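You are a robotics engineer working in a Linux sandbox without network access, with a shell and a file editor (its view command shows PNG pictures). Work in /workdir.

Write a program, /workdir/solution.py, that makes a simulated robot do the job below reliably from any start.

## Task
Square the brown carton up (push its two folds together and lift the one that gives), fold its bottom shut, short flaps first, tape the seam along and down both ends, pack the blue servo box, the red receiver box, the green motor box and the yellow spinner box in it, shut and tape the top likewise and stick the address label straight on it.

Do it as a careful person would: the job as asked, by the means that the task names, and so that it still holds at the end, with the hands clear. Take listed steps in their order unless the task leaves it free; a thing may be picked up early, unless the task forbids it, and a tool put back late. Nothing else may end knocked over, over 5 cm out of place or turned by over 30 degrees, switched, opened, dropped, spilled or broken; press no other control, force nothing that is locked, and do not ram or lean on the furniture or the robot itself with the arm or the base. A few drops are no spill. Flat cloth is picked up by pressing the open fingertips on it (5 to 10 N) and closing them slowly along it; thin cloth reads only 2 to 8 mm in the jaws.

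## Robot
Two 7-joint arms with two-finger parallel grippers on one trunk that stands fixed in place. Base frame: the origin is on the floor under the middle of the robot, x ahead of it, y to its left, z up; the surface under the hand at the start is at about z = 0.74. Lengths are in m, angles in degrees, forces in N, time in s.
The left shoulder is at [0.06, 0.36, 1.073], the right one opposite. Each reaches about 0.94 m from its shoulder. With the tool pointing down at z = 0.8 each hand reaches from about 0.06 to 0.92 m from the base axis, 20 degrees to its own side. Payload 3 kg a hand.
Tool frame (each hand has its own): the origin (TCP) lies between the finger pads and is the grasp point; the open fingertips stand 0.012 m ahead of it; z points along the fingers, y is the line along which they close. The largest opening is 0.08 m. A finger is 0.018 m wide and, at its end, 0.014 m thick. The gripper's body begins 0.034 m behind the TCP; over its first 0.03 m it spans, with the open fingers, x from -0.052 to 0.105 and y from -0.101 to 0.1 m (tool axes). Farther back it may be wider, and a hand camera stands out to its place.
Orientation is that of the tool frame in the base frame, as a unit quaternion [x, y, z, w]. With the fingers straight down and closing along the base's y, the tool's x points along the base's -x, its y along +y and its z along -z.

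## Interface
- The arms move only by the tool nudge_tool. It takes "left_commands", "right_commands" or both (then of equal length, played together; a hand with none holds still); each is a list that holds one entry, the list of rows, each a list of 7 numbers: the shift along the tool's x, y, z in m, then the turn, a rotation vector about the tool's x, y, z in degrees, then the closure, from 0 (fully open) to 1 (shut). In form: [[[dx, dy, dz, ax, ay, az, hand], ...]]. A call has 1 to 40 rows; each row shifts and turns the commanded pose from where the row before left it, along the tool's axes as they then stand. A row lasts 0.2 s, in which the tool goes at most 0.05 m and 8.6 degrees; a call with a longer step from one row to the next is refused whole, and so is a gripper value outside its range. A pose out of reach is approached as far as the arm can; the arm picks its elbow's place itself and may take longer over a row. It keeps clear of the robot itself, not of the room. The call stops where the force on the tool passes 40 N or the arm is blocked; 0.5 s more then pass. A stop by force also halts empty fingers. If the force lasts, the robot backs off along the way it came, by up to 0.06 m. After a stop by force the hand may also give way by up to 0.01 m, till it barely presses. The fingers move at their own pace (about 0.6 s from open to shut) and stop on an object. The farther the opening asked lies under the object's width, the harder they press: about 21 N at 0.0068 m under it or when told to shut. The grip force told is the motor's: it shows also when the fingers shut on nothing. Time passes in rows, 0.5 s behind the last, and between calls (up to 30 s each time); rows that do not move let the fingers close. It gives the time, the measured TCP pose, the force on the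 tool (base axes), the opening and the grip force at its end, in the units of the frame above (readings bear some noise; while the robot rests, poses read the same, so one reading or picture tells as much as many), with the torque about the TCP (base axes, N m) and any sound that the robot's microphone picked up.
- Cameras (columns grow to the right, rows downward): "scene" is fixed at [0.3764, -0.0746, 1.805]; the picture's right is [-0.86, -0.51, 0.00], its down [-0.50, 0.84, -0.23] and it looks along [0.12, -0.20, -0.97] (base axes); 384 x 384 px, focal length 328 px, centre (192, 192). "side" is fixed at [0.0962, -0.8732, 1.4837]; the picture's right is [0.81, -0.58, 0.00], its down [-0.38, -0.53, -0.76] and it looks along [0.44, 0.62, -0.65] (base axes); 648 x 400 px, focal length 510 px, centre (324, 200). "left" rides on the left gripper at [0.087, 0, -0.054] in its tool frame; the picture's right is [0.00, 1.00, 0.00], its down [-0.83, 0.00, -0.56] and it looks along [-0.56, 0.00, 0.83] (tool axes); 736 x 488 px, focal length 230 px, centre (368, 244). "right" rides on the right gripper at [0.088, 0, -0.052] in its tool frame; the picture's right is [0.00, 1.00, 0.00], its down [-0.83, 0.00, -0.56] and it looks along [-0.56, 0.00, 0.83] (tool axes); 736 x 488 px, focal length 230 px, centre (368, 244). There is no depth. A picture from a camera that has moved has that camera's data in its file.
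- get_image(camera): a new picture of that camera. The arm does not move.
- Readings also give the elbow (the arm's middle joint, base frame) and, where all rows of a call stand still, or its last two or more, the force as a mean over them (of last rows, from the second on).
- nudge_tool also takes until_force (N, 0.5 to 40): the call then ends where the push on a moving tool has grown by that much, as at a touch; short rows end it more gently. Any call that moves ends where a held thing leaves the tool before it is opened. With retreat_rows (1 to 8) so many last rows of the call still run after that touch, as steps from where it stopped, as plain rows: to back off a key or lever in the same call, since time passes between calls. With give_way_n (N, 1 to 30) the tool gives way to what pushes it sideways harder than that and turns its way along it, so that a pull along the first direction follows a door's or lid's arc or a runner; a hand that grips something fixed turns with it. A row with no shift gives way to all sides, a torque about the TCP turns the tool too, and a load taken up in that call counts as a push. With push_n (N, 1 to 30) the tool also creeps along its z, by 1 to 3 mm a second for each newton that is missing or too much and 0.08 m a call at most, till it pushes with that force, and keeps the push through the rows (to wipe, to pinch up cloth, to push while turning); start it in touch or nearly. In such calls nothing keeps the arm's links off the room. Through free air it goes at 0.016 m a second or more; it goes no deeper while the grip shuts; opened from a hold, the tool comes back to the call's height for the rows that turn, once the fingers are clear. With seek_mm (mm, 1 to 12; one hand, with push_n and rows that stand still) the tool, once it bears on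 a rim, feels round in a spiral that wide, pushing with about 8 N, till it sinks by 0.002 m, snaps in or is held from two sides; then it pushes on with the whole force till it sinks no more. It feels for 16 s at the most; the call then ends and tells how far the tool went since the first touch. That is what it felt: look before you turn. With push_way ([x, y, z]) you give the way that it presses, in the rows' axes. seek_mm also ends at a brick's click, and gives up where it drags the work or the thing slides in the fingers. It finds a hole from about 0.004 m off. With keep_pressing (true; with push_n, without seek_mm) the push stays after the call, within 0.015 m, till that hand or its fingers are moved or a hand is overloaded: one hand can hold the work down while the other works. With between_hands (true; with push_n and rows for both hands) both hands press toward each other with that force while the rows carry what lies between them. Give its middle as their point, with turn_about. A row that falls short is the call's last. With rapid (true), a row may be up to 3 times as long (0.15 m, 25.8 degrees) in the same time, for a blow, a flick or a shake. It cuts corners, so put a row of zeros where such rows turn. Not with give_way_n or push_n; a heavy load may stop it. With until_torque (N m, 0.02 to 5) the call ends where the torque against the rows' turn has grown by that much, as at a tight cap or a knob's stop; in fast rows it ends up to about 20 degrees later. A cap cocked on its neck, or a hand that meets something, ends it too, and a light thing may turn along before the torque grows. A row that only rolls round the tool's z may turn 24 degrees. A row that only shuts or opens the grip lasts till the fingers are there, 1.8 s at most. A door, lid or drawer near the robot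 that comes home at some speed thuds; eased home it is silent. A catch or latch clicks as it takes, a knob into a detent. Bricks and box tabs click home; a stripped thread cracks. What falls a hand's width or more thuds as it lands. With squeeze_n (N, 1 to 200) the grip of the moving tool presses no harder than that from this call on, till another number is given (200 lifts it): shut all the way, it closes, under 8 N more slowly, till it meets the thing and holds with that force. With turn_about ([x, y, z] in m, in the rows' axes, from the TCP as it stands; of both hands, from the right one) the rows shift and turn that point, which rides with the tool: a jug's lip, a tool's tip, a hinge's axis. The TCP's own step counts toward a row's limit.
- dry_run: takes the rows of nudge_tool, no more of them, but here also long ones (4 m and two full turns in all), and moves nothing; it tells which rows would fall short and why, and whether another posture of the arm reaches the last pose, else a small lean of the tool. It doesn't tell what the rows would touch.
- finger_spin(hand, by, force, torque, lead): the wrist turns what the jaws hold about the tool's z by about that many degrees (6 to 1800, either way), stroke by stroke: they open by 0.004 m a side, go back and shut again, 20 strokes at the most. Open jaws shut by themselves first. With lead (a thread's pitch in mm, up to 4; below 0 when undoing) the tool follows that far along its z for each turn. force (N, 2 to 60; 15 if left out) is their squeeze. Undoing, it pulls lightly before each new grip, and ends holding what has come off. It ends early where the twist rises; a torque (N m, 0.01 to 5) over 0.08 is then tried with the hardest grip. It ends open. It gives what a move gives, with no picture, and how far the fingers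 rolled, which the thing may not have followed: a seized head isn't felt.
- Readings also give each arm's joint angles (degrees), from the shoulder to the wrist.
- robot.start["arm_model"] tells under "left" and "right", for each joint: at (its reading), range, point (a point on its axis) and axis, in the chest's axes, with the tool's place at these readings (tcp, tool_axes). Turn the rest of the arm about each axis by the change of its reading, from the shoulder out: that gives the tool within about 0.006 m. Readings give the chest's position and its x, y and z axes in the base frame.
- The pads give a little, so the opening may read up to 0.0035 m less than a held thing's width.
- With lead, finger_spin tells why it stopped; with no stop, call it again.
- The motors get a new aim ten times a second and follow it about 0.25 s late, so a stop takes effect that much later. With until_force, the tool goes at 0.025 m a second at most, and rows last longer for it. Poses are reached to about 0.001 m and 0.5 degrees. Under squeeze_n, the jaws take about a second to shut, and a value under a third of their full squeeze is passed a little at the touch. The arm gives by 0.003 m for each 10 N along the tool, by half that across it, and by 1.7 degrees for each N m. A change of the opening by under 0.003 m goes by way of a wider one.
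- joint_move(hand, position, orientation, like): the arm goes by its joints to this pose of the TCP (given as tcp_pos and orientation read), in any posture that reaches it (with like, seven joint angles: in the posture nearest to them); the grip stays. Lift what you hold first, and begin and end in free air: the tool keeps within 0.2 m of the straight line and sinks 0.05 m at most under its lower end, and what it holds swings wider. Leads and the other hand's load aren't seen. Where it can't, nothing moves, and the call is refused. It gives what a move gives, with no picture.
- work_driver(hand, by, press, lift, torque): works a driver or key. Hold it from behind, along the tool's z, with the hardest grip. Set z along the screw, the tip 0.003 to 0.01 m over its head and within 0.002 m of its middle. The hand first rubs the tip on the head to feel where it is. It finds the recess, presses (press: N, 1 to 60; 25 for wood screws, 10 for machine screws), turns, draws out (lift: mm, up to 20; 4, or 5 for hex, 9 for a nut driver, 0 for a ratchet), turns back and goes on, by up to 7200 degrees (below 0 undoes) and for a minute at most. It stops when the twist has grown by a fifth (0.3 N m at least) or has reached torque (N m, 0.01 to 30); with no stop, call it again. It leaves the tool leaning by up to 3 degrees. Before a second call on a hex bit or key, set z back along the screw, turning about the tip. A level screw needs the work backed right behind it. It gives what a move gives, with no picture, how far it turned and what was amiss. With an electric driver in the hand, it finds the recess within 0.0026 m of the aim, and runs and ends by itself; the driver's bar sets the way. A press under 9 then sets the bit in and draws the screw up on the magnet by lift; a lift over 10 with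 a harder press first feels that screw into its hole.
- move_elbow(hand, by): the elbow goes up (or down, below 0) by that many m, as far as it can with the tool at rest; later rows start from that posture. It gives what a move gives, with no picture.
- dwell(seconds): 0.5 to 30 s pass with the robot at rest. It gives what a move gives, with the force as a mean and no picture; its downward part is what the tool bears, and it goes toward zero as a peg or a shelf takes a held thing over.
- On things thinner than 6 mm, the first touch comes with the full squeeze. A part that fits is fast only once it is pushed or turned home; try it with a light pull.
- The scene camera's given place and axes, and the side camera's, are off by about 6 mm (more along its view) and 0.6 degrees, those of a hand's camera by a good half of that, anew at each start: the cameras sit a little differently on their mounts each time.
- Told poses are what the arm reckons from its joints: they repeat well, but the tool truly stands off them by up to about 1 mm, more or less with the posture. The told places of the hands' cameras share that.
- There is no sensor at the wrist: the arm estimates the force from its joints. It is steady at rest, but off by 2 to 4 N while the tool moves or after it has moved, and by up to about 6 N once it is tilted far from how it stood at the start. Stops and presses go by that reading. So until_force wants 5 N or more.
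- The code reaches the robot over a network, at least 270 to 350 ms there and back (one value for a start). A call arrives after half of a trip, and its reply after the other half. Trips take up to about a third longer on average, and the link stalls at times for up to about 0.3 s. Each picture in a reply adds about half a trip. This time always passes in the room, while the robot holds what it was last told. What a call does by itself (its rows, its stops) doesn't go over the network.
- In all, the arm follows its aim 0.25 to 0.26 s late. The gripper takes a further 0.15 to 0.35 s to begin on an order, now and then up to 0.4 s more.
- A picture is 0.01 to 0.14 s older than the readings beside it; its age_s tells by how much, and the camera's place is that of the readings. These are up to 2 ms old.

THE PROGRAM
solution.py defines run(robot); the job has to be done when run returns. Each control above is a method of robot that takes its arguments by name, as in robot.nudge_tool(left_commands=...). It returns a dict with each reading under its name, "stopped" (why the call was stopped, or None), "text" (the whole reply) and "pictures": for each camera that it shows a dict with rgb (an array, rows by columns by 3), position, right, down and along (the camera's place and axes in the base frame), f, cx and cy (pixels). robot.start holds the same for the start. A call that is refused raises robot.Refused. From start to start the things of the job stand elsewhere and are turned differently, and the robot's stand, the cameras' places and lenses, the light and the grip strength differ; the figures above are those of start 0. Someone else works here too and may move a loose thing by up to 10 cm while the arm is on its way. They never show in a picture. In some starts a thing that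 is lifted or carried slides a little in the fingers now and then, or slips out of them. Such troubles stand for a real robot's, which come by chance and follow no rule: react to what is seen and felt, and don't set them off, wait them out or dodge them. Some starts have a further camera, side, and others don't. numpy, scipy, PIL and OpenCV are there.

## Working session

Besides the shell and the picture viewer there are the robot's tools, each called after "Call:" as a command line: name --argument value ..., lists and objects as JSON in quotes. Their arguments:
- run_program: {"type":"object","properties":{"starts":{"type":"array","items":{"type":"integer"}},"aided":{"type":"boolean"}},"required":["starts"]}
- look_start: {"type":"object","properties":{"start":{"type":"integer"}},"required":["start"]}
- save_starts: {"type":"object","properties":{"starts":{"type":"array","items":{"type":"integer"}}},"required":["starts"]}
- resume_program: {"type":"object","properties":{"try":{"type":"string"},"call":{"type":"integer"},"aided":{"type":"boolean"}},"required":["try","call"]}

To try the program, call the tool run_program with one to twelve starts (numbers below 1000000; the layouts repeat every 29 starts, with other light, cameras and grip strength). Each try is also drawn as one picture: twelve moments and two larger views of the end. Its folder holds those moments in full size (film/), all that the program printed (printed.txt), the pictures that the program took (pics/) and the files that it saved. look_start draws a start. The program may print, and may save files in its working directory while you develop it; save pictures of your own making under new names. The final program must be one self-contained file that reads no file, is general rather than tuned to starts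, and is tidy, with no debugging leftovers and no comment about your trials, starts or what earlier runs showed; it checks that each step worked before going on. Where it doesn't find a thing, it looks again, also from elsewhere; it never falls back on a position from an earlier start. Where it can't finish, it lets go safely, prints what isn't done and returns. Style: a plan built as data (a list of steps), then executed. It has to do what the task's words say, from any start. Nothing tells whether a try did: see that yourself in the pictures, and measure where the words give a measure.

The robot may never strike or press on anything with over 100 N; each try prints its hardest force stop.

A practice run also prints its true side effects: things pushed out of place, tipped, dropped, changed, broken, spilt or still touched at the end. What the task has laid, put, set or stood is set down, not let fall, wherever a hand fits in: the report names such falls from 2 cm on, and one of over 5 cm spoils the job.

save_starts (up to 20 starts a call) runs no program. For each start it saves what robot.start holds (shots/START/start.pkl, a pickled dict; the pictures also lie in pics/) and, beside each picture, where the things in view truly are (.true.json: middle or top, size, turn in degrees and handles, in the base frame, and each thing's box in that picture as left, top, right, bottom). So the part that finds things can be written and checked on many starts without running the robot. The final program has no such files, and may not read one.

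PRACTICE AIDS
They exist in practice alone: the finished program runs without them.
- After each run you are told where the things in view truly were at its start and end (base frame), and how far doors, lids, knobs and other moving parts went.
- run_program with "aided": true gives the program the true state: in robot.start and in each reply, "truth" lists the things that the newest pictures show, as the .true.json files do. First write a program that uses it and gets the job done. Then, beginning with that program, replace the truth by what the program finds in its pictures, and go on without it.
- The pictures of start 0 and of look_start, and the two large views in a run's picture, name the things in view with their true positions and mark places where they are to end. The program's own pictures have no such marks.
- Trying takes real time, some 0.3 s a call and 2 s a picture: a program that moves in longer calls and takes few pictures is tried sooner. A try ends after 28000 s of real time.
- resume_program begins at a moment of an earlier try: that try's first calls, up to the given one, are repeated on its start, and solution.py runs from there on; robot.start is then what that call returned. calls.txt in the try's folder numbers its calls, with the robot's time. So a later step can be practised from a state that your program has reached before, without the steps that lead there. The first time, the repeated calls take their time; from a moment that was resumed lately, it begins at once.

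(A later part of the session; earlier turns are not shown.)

```bash
cd /workdir; wc -l src/*.py; cat src/p1_base.py
```

```text
   352 src/p1_base.py
   335 src/p2_vision.py
   152 src/p3_poses.py
   320 src/p4_bench.py
   140 src/p5_eyes.py
   777 src/p6_job.py
    30 src/p7_run.py
  2106 total
"""Square a flat carton up, tape its bottom, pack it, tape its top and label it.

The hands' cameras find each thing by fitting its outline. Every motion is laid out in the
frame of the thing that it works on; the places of work are chosen for reach and clearance.
PLAN, at the end, lists the steps. Each step looks, acts and checks, and is tried again if
its check fails.
"""
import contextlib
import itertools
import math
from collections import namedtuple

import cv2
import numpy as np
from scipy.optimize import least_squares
from scipy.spatial import cKDTree
from scipy.spatial.transform import Rotation

X, Y, Z = np.eye(3)
HANDS = ("left", "right")
SHOULDER = {"left": np.array([0.06, 0.36, 1.073]), "right": np.array([0.06, -0.36, 1.073])}
SHORTEST, LONGEST = 0.212, 0.69
TABLE = 0.74

# The carton: half length and width to the walls' middles, and heights over its middle.
LENGTH, WIDTH, HEIGHT, CARD, FLAP = 0.1067, 0.0767, 0.0505, 0.002, 0.075
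SHORT_HINGE = 0.047
ON_FLAPS, ON_BOTTOM = TABLE + HEIGHT + FLAP + 0.0005, TABLE + HEIGHT + 0.0015
FLOOR = TABLE + 0.007
TUBE = HEIGHT + FLAP

BOXES = {
    "blue": (0.045, 0.060, 0.028),
    "red": (0.042, 0.065, 0.024),
    "green": (0.048, 0.055, 0.040),
    "yellow": (0.040, 0.055, 0.036),
}

# The label and its feeder, about the label's middle, x pointing into the feeder.
LABEL, LABEL_Z = (0.114, 0.076), TABLE + 0.075
FEEDER = ((-0.026, -0.059, TABLE), (0.082, 0.059, TABLE + 0.072))

# The tape gun about its roller, x pointing away from the handle and y toward the roll.
GUN_ROLL, ROLL = np.array([-0.105, 0.06, 0]), 0.0535
GUN_HANDLE = ((-0.2935, 0.0233, -0.016), (-0.1655, 0.0432, 0.015))
GUN_GRASP, GRASP_OFFSET, GUN_OPENING = np.array([-0.187, 0.033, 0]), 0.008, 0.056
# How it lies, as (roll, pitch, height of the roller): on its proper side, on the other one, or on its back.
GUN_LIES = (0, 0, TABLE + 0.029), (-184, -3, TABLE + 0.027), (-90, -21.5, TABLE + 0.148)


class Trouble(Exception):
    """A motion or a check failed."""


class OutOfReach(Trouble):
    """An arm fell short of a pose."""


def require(condition, complaint):
    if not condition:
        raise Trouble(complaint)


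# ---------------------------------------------------------------- geometry
# A pose is (position, rotation matrix). A site is (x, y, yaw in degrees) on the table.

def vec(*values):
    return np.array(values, float)


def unit(v):
    return np.asarray(v, float) / np.linalg.norm(v)


def sin(degrees):
    return math.sin(math.radians(degrees))


def cos(degrees):
    return math.cos(math.radians(degrees))


def wrap(degrees, period=360):
    return (degrees + period / 2) % period - period / 2


def spin(rotation_vector):
    return cv2.Rodrigues(np.array(rotation_vector, float))[0]


def turn(axis, degrees):
    return spin(unit(axis) * math.radians(degrees))


def between(first, second):
    """The rotation vector from one orientation to another, in the first one's axes."""
    return Rotation.from_matrix(first.T @ second).as_rotvec()


def frame(z, x):
    z = unit(z)
    x = unit(x - z * np.dot(x, z))
    return np.column_stack([x, np.cross(z, x), z])


DOWN = frame(-Z, -X)


def lean(toward, degrees, camera_side):
    """Fingers down, but pointing so many degrees toward a level direction."""
    return turn(np.cross(toward, Z), degrees) @ frame(-Z, camera_side)


def at(site, points):
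    """Points of a site's frame in the base frame."""
    return np.asarray(points) @ turn(Z, site[2]).T + vec(site[0], site[1], 0)


def placed(site, poses):
    return [(at(site, p), turn(Z, site[2]) @ R) for p, R in poses]


def beside(site, x, y, yaw=0.0):
    return vec(*at(site, (x, y, 0))[:2], site[2] + yaw)


def gap(site, other):
    return np.linalg.norm(np.subtract(site, other) * (1, 1, 0.002))


def agree(pose, other, distance, degrees):
    return math.dist(pose[0], other[0]) < distance and np.linalg.norm(between(pose[1], other[1])) < math.radians(degrees)


def moved(pose, shift):
    return pose[0] + shift, pose[1]


def backed(pose, distance):
    return moved(pose, -distance * pose[1][:, 2])


def allow_for(slide, pose):
    """The pose that brings a held thing to the same place after it has slid in the fingers."""
    x, z, degrees = slide
    R = pose[1] @ turn(Y, -degrees)
    return pose[0] - R @ vec(x, 0, z), R


def ramp(start, end, pace):
    """Even steps from start to end, both included."""
    return np.linspace(start, end, max(1, math.ceil(abs(end - start) / pace)) + 1)


def swing_twist(hand, pose):
    """An orientation as a tilt and a turn about the vertical, on the side that the wrist can take."""
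    p, R = pose
    axis = np.cross(-Z, R[:, 2])
    swing = axis * math.atan2(np.linalg.norm(axis), -R[2, 2]) / max(np.linalg.norm(axis), 1e-9)
    level = spin(-swing) @ R @ DOWN.T
    middle = wrist_middle(hand, pose)
    return swing, middle + wrap(math.degrees(math.atan2(level[1, 0], level[0, 0])) - middle)


def wrist_turn(hand, pose):
    return abs(swing_twist(hand, pose)[1] - wrist_middle(hand, pose))


def wrist_middle(hand, pose):
    x, y, _ = pose[0] - 0.21 * pose[1][:, 2] - SHOULDER[hand]
    return math.degrees(math.atan2(y, x)) + 45


def blend(hand, first, last, count=10):
    (swing0, twist0), (swing1, twist1) = swing_twist(hand, first), swing_twist(hand, last)
    return [(first[0] + (last[0] - first[0]) * k,
             spin(swing0 + (swing1 - swing0) * k) @ turn(Z, twist0 + (twist1 - twist0) * k) @ DOWN)
            for k in np.linspace(0, 1, count + 1)]


def stretch(hand, p, R):
    """How far the forearm's end is from the shoulder at these poses."""
    along = R[..., 2]
    wrist = p - 0.2104 * along - SHOULDER[hand]
    return np.hypot(np.sum(wrist * along, axis=-1), np.linalg.norm(np.cross(wrist, along), axis=-1) - 0.088)


def strain(hand, p, R):
    """By how much poses lie beyond the arm's easy reach, or too near its shoulder."""
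    length = stretch(hand, p, R)
    return np.maximum(length - LONGEST, SHORTEST - length)


def within_reach(hand, pose, slack=0.0):
    """The pose, drawn toward the shoulder as far as the arm needs."""
    back = unit((SHOULDER[hand] - pose[0] + 0.21 * pose[1][:, 2]) * (1, 1, 0))
    while slack < strain(hand, *pose) > strain(hand, *moved(pose, back * 0.005)):
        pose = moved(pose, back * 0.005)
    return pose


# ---------------------------------------------------------------- clearance

def block(low, high):
    return np.array(list(itertools.product(*zip(low, high))), float)


def lattice(low, high, pitch=0.022):
    return np.array(list(itertools.product(*(ramp(a, b, pitch) for a, b in zip(low, high)))))


def ring(radius, z, count=12):
    return np.array([(radius * cos(a), radius * sin(a), z) for a in np.arange(count) * 360 / count])


HAND_BODY = np.vstack([
    lattice((-0.017, -0.104, -0.1), (0.017, 0.104, -0.035), 0.035),
    lattice((-0.032, -0.06, -0.1), (0.032, 0.06, -0.035), 0.04),
    lattice((-0.055, -0.016, -0.083), (-0.032, 0.016, -0.047), 0.04),
    [(x, y, z) for x, z in ((0.098, -0.048), (0.113, -0.071), (0.09, -0.086), (0.07, -0.06)) for y in (-0.014, 0.014)],
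    ring(0.045, -0.11), ring(0.07, -0.15), ring(0.055, -0.2), ring(0.055, -0.26),
])


def hand_points(pose, opening=0.0):
    fingers = [(x, side * (opening / 2 + out), z) for x in (-0.009, 0.009) for side in (-1, 1)
               for out, z in ((0, 0.012), (0.015, 0.012), (0.02, -0.012), (0.026, -0.034))]
    return np.vstack([HAND_BODY, fingers]) @ pose[1].T + pose[0]


def under_wrist(hand, pose):
    """Points along the underside of the wrist, which juts out toward the shoulder."""
    joint, along = backed(pose, 0.2104)[0], pose[1][:, 2]
    toward = unit(np.cross(np.cross(along, SHOULDER[hand] - joint), along))
    return joint + np.outer((0.04, 0.088, 0.14), toward) - Z * 0.06


class Solid:
    """A block that things keep clear of."""

    def __init__(self, corners):
        edges = corners[[4, 2, 1]] - corners[0]
        self.middle, self.half = corners.mean(axis=0), np.linalg.norm(edges, axis=1) / 2
        self.axes = edges.T / (2 * self.half)

    def distance(self, points):
        over = np.abs((points - self.middle) @ self.axes) - self.half
        return np.linalg.norm(np.maximum(over, 0), axis=-1) + np.minimum(over.max(axis=-1), 0)


def clearance(points, solids):
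    """The least distance of a cloud of points, or of each in a stack of clouds, from the solids."""
    return np.min([solid.distance(points).min(axis=-1) for solid in solids], axis=0)


# ---------------------------------------------------------------- the arms

class Arms:
    """Moves the hands through poses given in the base frame."""

    def __init__(self, robot):
        self.robot, self.reading = robot, robot.start
        self.opening = {hand: robot.start[hand + "_width"] for hand in HANDS}
        self.aim = {hand: self.pose(hand) for hand in HANDS}

    def pose(self, hand):
        return vec(*self.reading[hand + "_tcp_pos"]), Rotation.from_quat(self.reading[hand + "_orientation"]).as_matrix()

    def force(self, hand):
        return vec(*self.reading[hand + "_contact_force"])

    def width(self, hand):
        return self.reading[hand + "_width"]

    def wait(self, seconds):
        self.reading = self.robot.dwell(seconds=seconds)

    def move(self, left=None, right=None, pace=0.04, degrees=8.0, **options):
        """Go through the poses, both hands in step. Tells whether a touch ended the move."""
        ways = {hand: [self.aim[hand], *way] for hand, way in zip(HANDS, (left, right)) if way}
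        rows = {hand: [] for hand in ways}
        for legs in zip(*(zip(way, way[1:]) for way in ways.values())):
            turns = [between(a[1], b[1]) for a, b in legs]
            count = math.ceil(max(1, *(np.linalg.norm(b[0] - a[0]) / pace - 1e-6 for a, b in legs),
                                  *(math.degrees(np.linalg.norm(t)) / degrees - 1e-6 for t in turns)))
            for hand, (a, b), t in zip(ways, legs, turns):
                rows[hand] += [(a[0] + (b[0] - a[0]) * k, a[1] @ spin(t * k)) for k in np.arange(1, count + 1) / count]
        total = len(next(iter(rows.values())))
        size = math.ceil(total / math.ceil(total / 40))
        return any(self.play({hand: rows[hand][i:i + size] for hand in rows}, options) for i in range(0, total, size))

    def play(self, rows, options):
        commands = {}
        for hand, poses in rows.items():
            closure = float(np.clip(1 - self.opening[hand] / 0.08, 0, 1))
            commands[hand + "_commands"] = [[
                [*map(float, a[1].T @ (b[0] - a[0])), *map(float, np.degrees(between(a[1], b[1]))), closure]
                for a, b in zip([self.aim[hand], *poses], poses)]]
        self.reading = self.robot.nudge_tool(**commands, **options)
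        stop = self.reading["stopped"] or next((s for s in self.reading["text"].split("\n") if "out of reach" in s), None)
        if stop is None:
            self.aim.update({hand: poses[-1] for hand, poses in rows.items()})
            return False
        self.aim.update({hand: self.pose(hand) for hand in (HANDS if self.reading["stopped"] else rows)})
        if self.reading["stopped"]:
            require("until_force" in options, stop)
        elif not all(agree(self.aim[hand], poses[-1], 0.01, 5) for hand, poses in rows.items()):
            raise OutOfReach(stop)
        return bool(self.reading["stopped"])

    def pair(self, site, pairs, **options):
        """Move both hands through (left, right) poses of a site's frame."""
        return self.move(*(placed(site, way) for way in zip(*pairs)), **options)

    def go(self, hand, *poses, **options):
        return self.move(**{hand: poses}, **options)

    def shift(self, hand, *shifts, **options):
        return self.go(hand, *(moved(self.aim[hand], s) for s in shifts), **options)

    def grip(self, hand, opening):
        self.opening[hand] = opening
        self.go(hand, self.aim[hand])
        return self.width(hand)

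    def travel(self, ceiling, left=None, right=None, tries=3, **options):
        """Rise till the whole hand is over the ceiling, cross over, and sink to the pose."""
        ways = {}
        for hand, goal in zip(HANDS, (left, right)):
            if goal is not None:
                way = [moved(pose, Z * max(0.0, ceiling - hand_points(pose)[:, 2].min())) for pose in blend(hand, self.aim[hand], goal)]
                slacks = [0.012] + [0.0] * (len(way) - 2) + [0.012]
                ways[hand] = [within_reach(hand, pose, slack) for pose, slack in zip(way, slacks)] + [goal]
        try:
            self.move(**ways, **{"pace": 0.048, "degrees": 8.4, **options})
        except OutOfReach:
            if tries == 1:
                raise
            self.travel(ceiling, left, right, tries - 1, **options)

    def take_posture(self, hand, pose, joints):
        """In free air: go to the pose in the posture nearest to these joint angles."""
        self.reading = self.robot.joint_move(hand=hand, position=pose[0].tolist(), like=list(joints),
                                             orientation=Rotation.from_matrix(pose[1]).as_quat().tolist())
        self.aim[hand] = self.pose(hand) if self.reading["stopped"] else pose
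        require(not self.reading["stopped"], self.reading["stopped"])

    def settle(self):
        """With empty hands at rest: draw the sum of all the rows toward the measured poses."""
        for hand in HANDS:
            (p, R), (measured, axes) = self.aim[hand], self.pose(hand)
            self.aim[hand] = (p + measured) / 2, R @ spin(between(R, axes) / 2)
```

```bash
cd /workdir; cat src/p3_poses.py src/p4_bench.py
```

```text
# ---------------------------------------------------------------- the hands' poses at their work

def fingertip(point, push, R):
    """The pose at which the shut fingertips just touch, at the point, a face that they push."""
    across = np.abs(R.T @ push)
    return point - 0.012 * R[:, 2] - push * (0.008 * across[0] + 0.014 * across[1]), R


def on_flat(up):
    """Flat carton: the open right fingertips on its middle."""
    return vec(0, -0.075, TABLE + 0.02 + up), DOWN


def backstop(angle, inward, up=0.0):
    """Lying carton: the left fingertips just over the table, against the left fold. They lean back as the wall rises."""
    tilt, clear = np.interp(angle, (30, 60), (6, 28)), np.interp(angle, (20, 60), (0.0008, 0.004))
    R = lean(-Y, tilt, Y)
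    return vec(0, 0.105 - inward, TABLE + clear + 0.019 * sin(tilt) + up) + R @ vec(0.0095, 0, -0.012), R


def in_fold(angle, inward, up=0.0):
    """Lying carton: the lower fingertip of the open right hand in the crease of the right fold."""
    R = lean(Y, 20, -X)
    return vec(0, inward - 0.105 - 0.15 * cos(angle), TABLE + 0.0042 + 0.15 * sin(angle) + up) - R @ vec(0, -0.04, 0.012), R


def astride(angle, up):
    """Lying carton: that finger against the right wall, and the other one on the top, or so far over it."""
    depth = 0.08 * sin(20) - up
    return in_fold(angle, depth * min(cos(angle) / sin(angle), 0.36) - 0.004, 0.0038 - depth)


def clamp(z, half, dip, roll, x=0.0):
    """Both hands' fingertips toward each other along y. Roll 0: the cameras toward the robot; 90: up."""
    return [fingertip(vec(x, 0, z) - push * half, push, turn(np.cross(Z, push), dip) @ frame(push, turn(Y, roll) @ -X))
            for push in (-Y, Y)]


def on_flap(middle, inward, angle, radius, R, folding=True, gap=0.0):
    """Upright carton: shut fingers against an upper flap, which stands at 0 and is shut at 90 degrees."""
    half, rise = (LENGTH, SHORT_HINGE) if inward[0] else (WIDTH, HEIGHT)
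    along = Z * cos(angle) + inward * sin(angle)
    face = (Z * sin(angle) - inward * cos(angle)) * (1 if folding else -1)
    hinge = Z * (middle + rise) - inward * half + face * (CARD + gap)
    p, _ = fingertip(hinge + along * radius, -face, R)
    edge = R.T @ (hinge + along * FLAP - p)
    if edge[2] < 0.012:
        flank = unit(R.T @ -face * (1, 1, 0) + 1e-9)
        p = p - R @ flank * max(0.0, 0.008 * abs(flank[0]) + 0.014 * abs(flank[1]) - edge @ flank)
    return p, R


def on_short_flaps(angle, up=0.0):
    """Bottom up, the length across the robot: one finger of each open hand on a short flap."""
    poses = []
    for inward in (-X, X):
        R = lean(inward, 18, Y)
        along, face = Z * cos(angle) + inward * sin(angle), Z * sin(angle) - inward * cos(angle)
        point = Z * (ON_FLAPS + SHORT_HINGE + up) - inward * LENGTH + along * np.interp(angle, (0, 90), (0.06, 0.04))
        sideways = R[:, 1] * np.sign(R[:, 1] @ inward)
        poses.append((point + face * (CARD + 0.007 * abs(sideways @ face)) - 0.012 * R[:, 2] - 0.047 * sideways, R))
    return poses


def pinching(up):
    """Bottom up, the length across the robot: the right fingers astride the near long flap."""
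    return vec(0, WIDTH, ON_FLAPS + TUBE - 0.0175 + up), DOWN


def on_long_flaps(middle, angle, gap=0.0):
    radius, tilt = np.interp(angle, (0, 60), (0.06, 0.045)), np.interp(angle, (-60, -40), (50, 30))
    return [on_flap(middle, inward, angle, radius, lean(inward, tilt, -inward), gap=gap) for inward in (-Y, Y)]


def in_long_flaps(angle, gap=0.0):
    radius, tilt = np.interp(angle, (-125, -60), (0.045, 0.06)), np.interp(angle, (-125, -60), (10, 25))
    return [on_flap(ON_BOTTOM, inward, angle, radius, lean(inward, tilt, -inward), False, gap) for inward in (-Y, Y)]


def on_short_flap(inward, angle, folding=True, gap=0.0):
    """Top up: the right fingers against one short flap. Near the robot the hand leans away from it, to spare the elbow."""
    radius, tilt = np.interp(angle, (0, 90), (0.058, 0.04)), np.interp(angle, (-50, 0), (12, 0)) * (inward[0] > 0)
    return on_flap(ON_BOTTOM, inward, angle, radius, turn(Y, tilt) @ lean(Y, 8, -Y), folding, gap)


def on_rim(up):
    """Top up: the left fingers on the left wall, holding the carton down."""
    return fingertip(vec(0, WIDTH, ON_BOTTOM + HEIGHT + CARD + up), -Z, lean(-Y, 35, Y))


def over_seam(top, up):
    """The open left fingers, one on each long flap, near the robot's end."""
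    return fingertip(vec(-0.058, 0, top + up), -Z, turn(Z, -40) @ turn(Y, -30) @ DOWN)


def beside_seam(top, up, out=0.0):
    return fingertip(vec(0, 0.058 + out, top + up), -Z, lean(-Y, 50, Y))


def taping(x, z, pitch):
    """The right hand with the gun's roller at (x, z) over the seam; the handle rises at the pitch."""
    axes = frame(-Y, vec(cos(pitch), 0, -sin(pitch)))
    return vec(x, 0, z) + axes @ (GUN_GRASP + Z * GRASP_OFFSET), axes @ DOWN


HANDOVER = vec(0.52, -0.07, 1.08)


def hanging_gun(backward, away=0.0):
    """The right hand on the handle of the gun, which hangs nose down; its camera is up at 0 and down at 180."""
    return HANDOVER - Y * (GRASP_OFFSET + away), frame(Y, turn(Y, -backward) @ Z)


def on_hanging_gun(twist, up=0.0):
    """The left hand on the end of that handle."""
    return HANDOVER + Z * (0.096 + up), turn(Z, twist) @ DOWN


def at_ends(top):
    """The left camera on the carton's near end, the right one on its far end."""
    return [facing(x, y, top + 0.11, top - 0.04) for x, y in ((-0.22, 0.03), (0.22, -0.03))]


def at_held_label():
    return facing(-0.16, 0.24, LABEL_END[2] + 0.26, LABEL_END[2])


def standing_on(corners, R, box):
    """The hand's pose at which a held box, with these corners in the tool's frame, stands at a box's place."""
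    turned = corners @ R.T
    return vec(*box.site[:2] - turned[:, :2].mean(axis=0), box.base - turned[:, 2].min()), R


def at_label(ahead=0.0, up=0.0):
    """The right hand with the label's free end between its fingers, one over and one under it."""
    R = frame(X - Z, -Y)
    return vec(0.014 - LABEL[0] / 2 + ahead, 0, LABEL_Z + up) - 0.012 * R[:, 2], R


LABEL_END = vec(-0.056, 0.035, ON_BOTTOM + HEIGHT + CARD)
HELD_LABEL = block((-LABEL[1] / 2, 0, 0), (LABEL[1] / 2, 0, LABEL[0]))[[0, 1, 4, 5]] @ turn(X, -10).T


def laying(angle, pitch=40):
    """The right hand with the label's free end on the carton, the label rising at the angle."""
    return LABEL_END + 0.1136 * vec(cos(angle), 0, sin(angle)), frame(vec(-cos(pitch), 0, -sin(pitch)), Y)


def on_label(along, up):
    return fingertip(LABEL_END + vec(along, 0.015, up), -Z, turn(Z, -70) @ turn(Y, -45) @ DOWN)



# ---------------------------------------------------------------- the things

class Carton:
    """Where the carton is and how it stands: lying (middle None) with its wall's angle, or upright with its flaps'."""

    def __init__(self, site, middle, angles, skew=0.0):
        self.site, self.middle, self.angles, self.skew = vec(*site), middle, vec(*angles), skew

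    def top(self):
        """The height of the shut flaps."""
        return self.middle + HEIGHT + CARD

    def shape(self, *angles):
        return tube_shape(angles[0]) if self.middle is None else upright_shape(self.middle, *angles)

    def pieces(self):
        return [at(self.site, piece) for piece in self.shape(*self.angles, self.skew)]

    def solids(self):
        """Blocks round the body and round each flap with the room under it, since a hand's points could straddle thin card."""
        pieces = self.shape(*self.angles, self.skew)
        clouds = [np.vstack(pieces)] if self.middle is None else [np.vstack([piece, piece * (0.6, 0.5, 0) + Z * TABLE]) for piece in pieces]
        return [Solid(at(self.site, block(cloud.min(axis=0), cloud.max(axis=0)))) for cloud in clouds]

    def fitted(self, pictures, values, leeway, **options):
        """The carton fitted to the pictures from these values on, and the share of its outline that agrees."""
        spread = SITE_SPREAD + (leeway,) * len(self.angles) + (2,)
        values, support = fit(pictures, "card", standing(self.shape), values, spread, **options)
        return Carton(values[:3], self.middle, values[3:-1], values[-1]), support

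    def values(self):
        return vec(*self.site, *self.angles, self.skew)

    def refit(self, pictures):
        """The carton as the pictures show it near its site, with any angles."""
        choices = np.arange(2, 120, 8) if self.middle is None else np.arange(-110, 91, 10)
        model, values = standing(self.shape), self.fitted(pictures, self.values(), 5)[0].values()
        for index in range(3, len(values) - 1):
            trials = [np.where(np.arange(len(values)) == index, angle, values) for angle in (values[index], *choices)]
            values = max(trials, key=lambda trial: overlap(pictures, "card", model(trial)) - 2 * abs(trial - values).sum())
        return self.fitted(pictures, values, 10)

    def seek(self, pictures, reach=0.14):
        """The same, if it may have been moved."""
        found, (x, y, yaw) = self.refit(pictures), self.site
        others = [(2,), (30,), (60,), (88,)] if self.middle is None else [found[0].angles]
        for turned, angles in itertools.product((0, -60, 60), [self.angles] + others):
            if found[1] < 0.55:
                region = x - reach, x + reach, y - reach, y + reach
                site = search(pictures, "card", self.shape(*angles), yaw + turned + np.arange(-30, 31, 6), region)[0]
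                found = max(found, Carton(site, self.middle, angles).refit(pictures), key=lambda entry: entry[1])
        return found


Grasp = namedtuple("Grasp", "shortfall hand quarter tilt askew")


class Box:
    """A box, with its size as it stands and the height that it stands on."""

    def __init__(self, site, size, base=TABLE):
        self.site, self.size, self.base = vec(*site), size, base

    def corners(self):
        return at(self.site, box_shape(self.size, self.base)[0])

    def solids(self):
        return [Solid(self.corners())]

    def pose(self, grasp, askew=0):
        R = turn(Z, self.site[2] + 90 * grasp.quarter + askew) @ DOWN @ turn(Y, grasp.tilt)
        return vec(*self.site[:2], self.base + self.size[2] - 0.001), R

    def width(self, grasp):
        return self.size[1 - grasp.quarter % 2]

    def opening(self, grasp):
        return min(self.width(grasp) + 0.022, 0.08)


class Gun:
    """The tape gun. Unless it lies on its proper side, its side plate makes the fingers take it farther out."""

    def __init__(self, site, lie=GUN_LIES[0]):
        self.site, self.lie = vec(*site), lie
        self.quarter = round(lie[0] / 90)
        self.out = 0.016 if self.quarter else 0.0

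    def middle(self):
        return beside(self.site, -0.14, 0.05)

    def pieces(self):
        return [at(self.site, piece) for piece in gun_shape(*self.lie)]

    def blocks(self):
        parts = [block((-x, -y, -0.029), (x, y, 0.029)) + GUN_ROLL for x, y in ((0.055, 0.03), (0.03, 0.055))]
        parts += [block((-0.07, -0.013, -0.029), (0.013, 0.03, 0.029)), block(*GUN_HANDLE)]
        return [at(self.site, lying(part, *self.lie)) for part in parts]

    def solids(self):
        return [Solid(corners) for corners in self.blocks()]

    def grasp(self, backward=0, out=0.0, tilt=0):
        """The hand's pose on the handle, so far out toward its end. Its camera is over that end at 0 and over the roll at 180."""
        axes = turn(Y, self.lie[1]) @ turn(X, wrap(self.lie[0], 90))
        point = lying(GUN_GRASP - X * (self.out + out), *self.lie) + axes[:, 2] * GRASP_OFFSET
        return placed(self.site, [(point, axes @ turn(Z, backward) @ DOWN @ turn(Y, tilt))])[0]

    def drawn(self, pivot, x, y, yaw):
        """The gun, turned about a point and shifted."""
        return Gun(beside((pivot[0] + x, pivot[1] + y, yaw), *self.site[:2] - pivot[:2], self.site[2]), self.lie)

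    def load(self, *hold):
        """Points all over the gun, in the frame of the tool that grasps it."""
        p, R = self.grasp(*hold)
        return (thinned(filled(self.blocks()), 0.02) - p) @ R


class Feeder:
    def __init__(self, site):
        self.site = vec(*site)

    def solids(self):
        label = block((-LABEL[0] / 2, -0.046, TABLE), (LABEL[0] / 2, 0.046, LABEL_Z + 0.002))
        return [Solid(at(self.site, corners)) for corners in (block(*FEEDER), label)]


# ---------------------------------------------------------------- where to work

ELBOW_ROOM = 0.012
PACKING_TILTS, ANY_TILTS = (22, 12, 30), (10, 0, 22, -12, 34, 46)


def filled(pieces):
    """Points all over the pieces."""
    return np.vstack([a + (b - a) * np.linspace(0, 1, 2 + int(np.linalg.norm(b - a) / 0.025))[:, None]
                      for piece in pieces for a, b in itertools.combinations(piece, 2)])


def thinned(points, pitch=0.012):
    return points[np.unique(np.round(points / pitch), axis=0, return_index=True)[1]]


def lack(needed, had):
    return np.maximum(needed - had, 0)


class Stage:
    """The room that the hands and the carton need at one place of work, in the carton's frame."""

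    def __init__(self, wish, footing, pieces, pairs=(), left=(), right=()):
        self.wish, self.footing = vec(*wish), footing
        self.poses = {"left": [*left, *(pair[0] for pair in pairs)], "right": [*right, *(pair[1] for pair in pairs)]}
        points = np.vstack([filled(pieces)] + [hand_points(pose) for hand in HANDS for pose in self.poses[hand]])
        self.points = thinned(points[(points[:, 2] < TABLE + 0.11) | (points[:, 0] > 0.16)])

    def costs(self, bench, sites):
        """How unfit each of these sites, all of one yaw, is for the work."""
        shifts, yaw = (sites * (1, 1, 0))[:, None], (0, 0, sites[0, 2])
        points = at(yaw, self.points) + shifts
        room = clearance(points, bench.fixtures())
        cost = 3 * lack(0.02, room) + 12 * lack(0.006, room) + 4 * lack(bench.front + self.footing, sites[:, 0])
        for hand in HANDS:
            p, R = map(np.array, zip(*placed(yaw, self.poses[hand])))
            cost += 8 * lack(strain(hand, p + shifts, R).max(axis=1), 0)
        for box in bench.boxes.values():
            cost += 0.012 * (clearance(points, box.solids()) < ELBOW_ROOM)
        return cost + np.linalg.norm((sites - self.wish) * (0.5, 1, 0.002), axis=1)

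    def cost(self, bench, site):
        return self.costs(bench, vec(*site)[None])[0]

    def best_site(self, bench, extra=lambda sites: 0):
        xs, ys = self.wish[0] + ramp(-0.09, 0.09, 0.01), self.wish[1] + ramp(-0.09, 0.06, 0.01)
        grids = [plane(xs, ys, yaw).reshape(-1, 3) for yaw in (-10, -5, 0, 5, 10)]
        return np.vstack(grids)[np.argmin(np.concatenate([self.costs(bench, sites) + extra(sites) for sites in grids]))]


def tape_poses(top):
    """The gun's extremes, with some to spare at the near end, where the elbow is bent most."""
    return [taping(LENGTH + 0.022, top - 0.055, 112), taping(LENGTH, top, 110), taping(-LENGTH - 0.01, top, 20),
            taping(-LENGTH - 0.01, top - 0.055, 20), taping(-LENGTH - 0.05, top - 0.055, 55), taping(-LENGTH - 0.055, top, 45)]


def stages():
    """The places where the carton is opened, where its bottom is shut, where it is packed, and labelled."""
    high, low = ON_FLAPS + HEIGHT + CARD, ON_BOTTOM + HEIGHT + CARD
    return {
        "lying": Stage((0.53, -0.3, 0), 0.09, tube_shape(2) + tube_shape(90) + tube_shape(135),
                       [(backstop(angle, -0.012), in_fold(angle, -0.012)) for angle in (2, 24, 60, 90)]
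                       + [clamp(TABLE + 0.108, LENGTH + out, 35, 0) for out in (0, 0.03)]),
        "bottom up": Stage((0.565, -0.31, 5), 0.115, [np.vstack([ring(0.135, z) for z in (TABLE, high)])],
                           [clamp(ON_FLAPS, LENGTH + 0.03, 15, 90), placed((0, 0, 90), on_short_flaps(-25)),
                            on_long_flaps(ON_FLAPS, -25), clamp(ON_FLAPS - 0.015, WIDTH + 0.02, 35, -90),
                            clamp(ON_FLAPS - 0.015, WIDTH, 35, -90)],
                           [over_seam(high, 0), beside_seam(high, 0)], tape_poses(high)),
        "top up": Stage((0.545, -0.315, 5), 0.105, upright_shape(ON_BOTTOM, -60, -25, -125, -125),
                        [clamp(ON_BOTTOM + 0.015, WIDTH + out, 28, 90) for out in (0, 0.03)]
                        + [in_long_flaps(-125), on_long_flaps(ON_BOTTOM, -78)],
                        [on_rim(0), over_seam(low, 0), beside_seam(low, 0)], tape_poses(low) + [on_short_flap(X, -48)]),
        "label": Stage((0.56, -0.31, 3), 0.08, upright_shape(ON_BOTTOM, 90, 90, 90, 90), [],
                       [on_label(0.015, 0), on_label(0.1, 0)], [laying(angle) for angle in (51, 13)]),
    }


class Bench:
    """What is known of the table and the things on it."""

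    def __init__(self, front, mat, leaflet):
        self.front, self.mat, self.leaflet = front, mat, leaflet
        self.feeder = self.gun = None
        self.boxes, self.misses = {}, []

    def area(self):
        return self.front, self.front + 0.52, self.mat - 0.85, self.mat - 0.015

    def fixtures(self, gun=True):
        leaflet = Solid(block((0, -0.8, 0), (0.1, -0.2, 0.3)) @ turn(Y, 30).T + vec(self.leaflet, 0, TABLE))
        kit = Solid(block((0, self.mat - 1.2, TABLE), (1.2, self.mat - 0.88, TABLE + 0.075)))
        return [leaflet, kit] + self.feeder.solids() + (self.gun.solids() if gun else [])

    def solids(self, but=None):
        """Everything on the table except the carton and the named thing."""
        return self.fixtures(but != "gun") + [box.solids()[0] for name, box in self.boxes.items() if name != but]

    def shortfall(self, hand, pose, opening, solids):
        """What a hand lacks in room and reach to come to a pose on a box, and a lesser cost for comfort."""
        cloths = Solid(block((0, self.mat + 0.015, TABLE), (1.2, 0.6, TABLE + 0.095)))
        way = pose, backed(pose, 0.03), backed(pose, 0.075), moved(backed(pose, 0.075), Z * 0.05)
        points = np.vstack([hand_points(station, opening) for station in way] + [under_wrist(hand, pose)])
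        twist = wrist_turn(hand, pose)
        room, from_cloths = min(clearance(points, solids), points[:, 2].min() - TABLE), clearance(points, [cloths])
        missed = sum(other == hand and agree(tried, pose, 0.012, 23) for other, tried in self.misses)
        return (lack(0.005, room) + lack(strain(hand, *pose), 0.012) + 0.001 * lack(twist, 138) + 0.5 * lack(0, from_cloths)
                + 0.02 * missed,
                0.1 * lack(0.015, min(room, from_cloths)) + 3e-6 * twist)

    def best_grasp(self, box, solids, tilts=ANY_TILTS, hands=HANDS):
        """The grasp with most room and easiest reach."""
        ranked = []
        for choice in itertools.product(hands, range(4), tilts, (0, -12, 12)):
            grasp = Grasp(0, *choice)
            shortfall, cost = self.shortfall(grasp.hand, box.pose(grasp, grasp.askew), box.opening(grasp), solids)
            cost += 2e-5 * (abs(grasp.tilt - tilts[0]) + 4 * abs(grasp.askew)) + 0.02 * box.width(grasp) + 5e-4 * (grasp.hand == "left")
            ranked.append((shortfall + cost, grasp._replace(shortfall=shortfall)))
        return min(ranked)[1]

    def packing_grasp(self, box, solids):
        return self.best_grasp(box, solids, PACKING_TILTS, ["right"])

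    def slide(self, start, goal):
        """The sites through which the flat carton is best drawn from one site to another. It turns only while it slides."""
        points, fixtures = thinned(filled(tube_shape(2))), self.fixtures()
        first, last = beside(start, 0, -0.075), beside(goal, 0, -0.075)
        ways = [np.vstack([np.linspace(first, first + (last - first) * shares + vec(*detour, 0), 7),
                           np.linspace(first + (last - first) * shares + vec(*detour, 0), last, 7)[1:]])
                for shares in ((0.5, 0.5, 0.5), (0.7, 0.7, 0.1), (0.1, 0.1, 0.9), (1, 0, 0.5), (0, 1, 0.5))
                for detour in ((0, 0), (-0.025, 0), (0, 0.02), (0, -0.02))]

        def cost(way):
            room = clearance(np.array([at(beside(site, 0, 0.075), points) for site in way]), fixtures)
            length = np.linalg.norm(np.diff(way[:, :2], axis=0), axis=1).sum()
            return np.sum(lack(0.015, room)) + 0.05 * length + 0.2 * lack(0.003 * abs(goal[2] - start[2]), length)

        return [beside(site, 0, 0.075) for site in min(ways, key=cost)]

    def spot_for(self, name, grasp, busy, carton):
        """The box put down anew, out of the busy points, where it can be taken from beside the carton's solids."""
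        box, solids = self.boxes[name], self.solids(name)
        on_gun = hand_points(self.gun.grasp(), 0.075)
        busy = np.vstack([busy, on_gun[on_gun[:, 2] < TABLE + 0.075]])
        grid = plane(ramp(self.front + 0.045, 0.84, 0.015), ramp(self.mat - 0.78, self.mat - 0.04, 0.015), TABLE + 0.02).reshape(-1, 3)
        room = np.minimum(clearance(grid[:, None], solids), cKDTree(busy[:, :2]).query(grid[:, :2])[0])
        costs = (6 * lack(0.06, room) + 0.3 * np.linalg.norm(grid[:, :2] - box.site[:2], axis=1)
                 + 6 * lack(strain(grasp.hand, grid, DOWN), 0.03))
        ranked = []
        for index, heading in itertools.product(np.argsort(costs)[:90], (0, 90, 180, -90)):
            there = Box((*grid[index, :2], heading - 90 * grasp.quarter), box.size)
            shortfall = (self.shortfall(grasp.hand, there.pose(grasp), box.opening(grasp), solids)[0]
                         + lack(0.014, clearance(busy, there.solids())) + lack(0.012, clearance(filled([there.corners()]), solids)))
            ranked.append((costs[index] + 30 * shortfall + 1e-4 * abs(wrap(there.site[2] - box.site[2])), there))
        ranked = sorted(ranked, key=lambda entry: entry[0])[:30]
        return min(ranked, key=lambda entry: entry[0] + 20 * self.packing_grasp(entry[1], solids + carton).shortfall)[1]

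    def gun_hold(self, gun, carton, holds=((0,), (180,))):
        """Of these ways to grasp the gun, the one that lacks least, after what it lacks."""
        solids = self.solids("gun") + carton + gun.solids()[:-1]
        ranked = [(round(self.shortfall("right", gun.grasp(*hold), GUN_OPENING, solids)[0], 3), hold) for hold in holds]
        return min(ranked, key=lambda entry: entry[0])

    def gun_drag(self, hold, carton):
        """The gun all along the way on which a hand with this hold draws it into the open."""
        pivot, solids = self.gun.grasp(*hold)[0], self.solids("gun") + carton
        ways = [[self.gun.drawn(pivot, x * k, y * k, yaw * k ** 2) for k in np.arange(1, 7) / 6]
                for x in ramp(-0.1, 0.1, 0.05) for y in ramp(0.12, -0.24, 0.06) for yaw in ramp(-60, 60, 30)]
        load = self.gun.load(*hold)

        def cost(way):
            poses = [gun.grasp(*hold) for gun in way]
            room = clearance(np.array([np.vstack([load @ R.T + p, hand_points((p, R))]) for p, R in poses]), solids)
            return (lack(0.01, room).sum() + lack(self.front + 0.06, way[-1].middle()[0]) + 0.01 * gap(way[-1].site, self.gun.site)
                    + 3 * self.gun_hold(way[-1], carton)[0] + 3 * self.gun_hold(way[-1], carton, [hold])[0])

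        return min(ways, key=cost)

    def gun_way(self, first, last, load, carton):
        """The right hand's way with the gun, no higher than the table and the things on it demand."""
        solids = self.solids("gun") + carton + [Solid(block((0, -2, 0), (2, 2, TABLE)))]
        way, levels = [within_reach("right", pose) for pose in blend("right", first, last, 20)], TABLE + np.arange(0.03, 0.5, 0.01)

        def lowest(p, R):
            points = np.vstack([load @ R.T, hand_points((0, R), 0.02)]) + p * (1, 1, 0)
            return levels[clearance(points + levels[:, None, None] * Z, solids) < 0.03].max(initial=levels[0]) + 0.01

        heights = vec(first[0][2], *(lowest(*pose) for pose in way[1:-1]), last[0][2])
        apart = np.abs(np.subtract.outer(range(len(way)), range(len(way))))
        heights = np.max(heights - 0.03 * lack(apart, 1), axis=1)
        return [(vec(*p[:2], z), R) for (p, R), z in zip(way, heights)] + [last]
```

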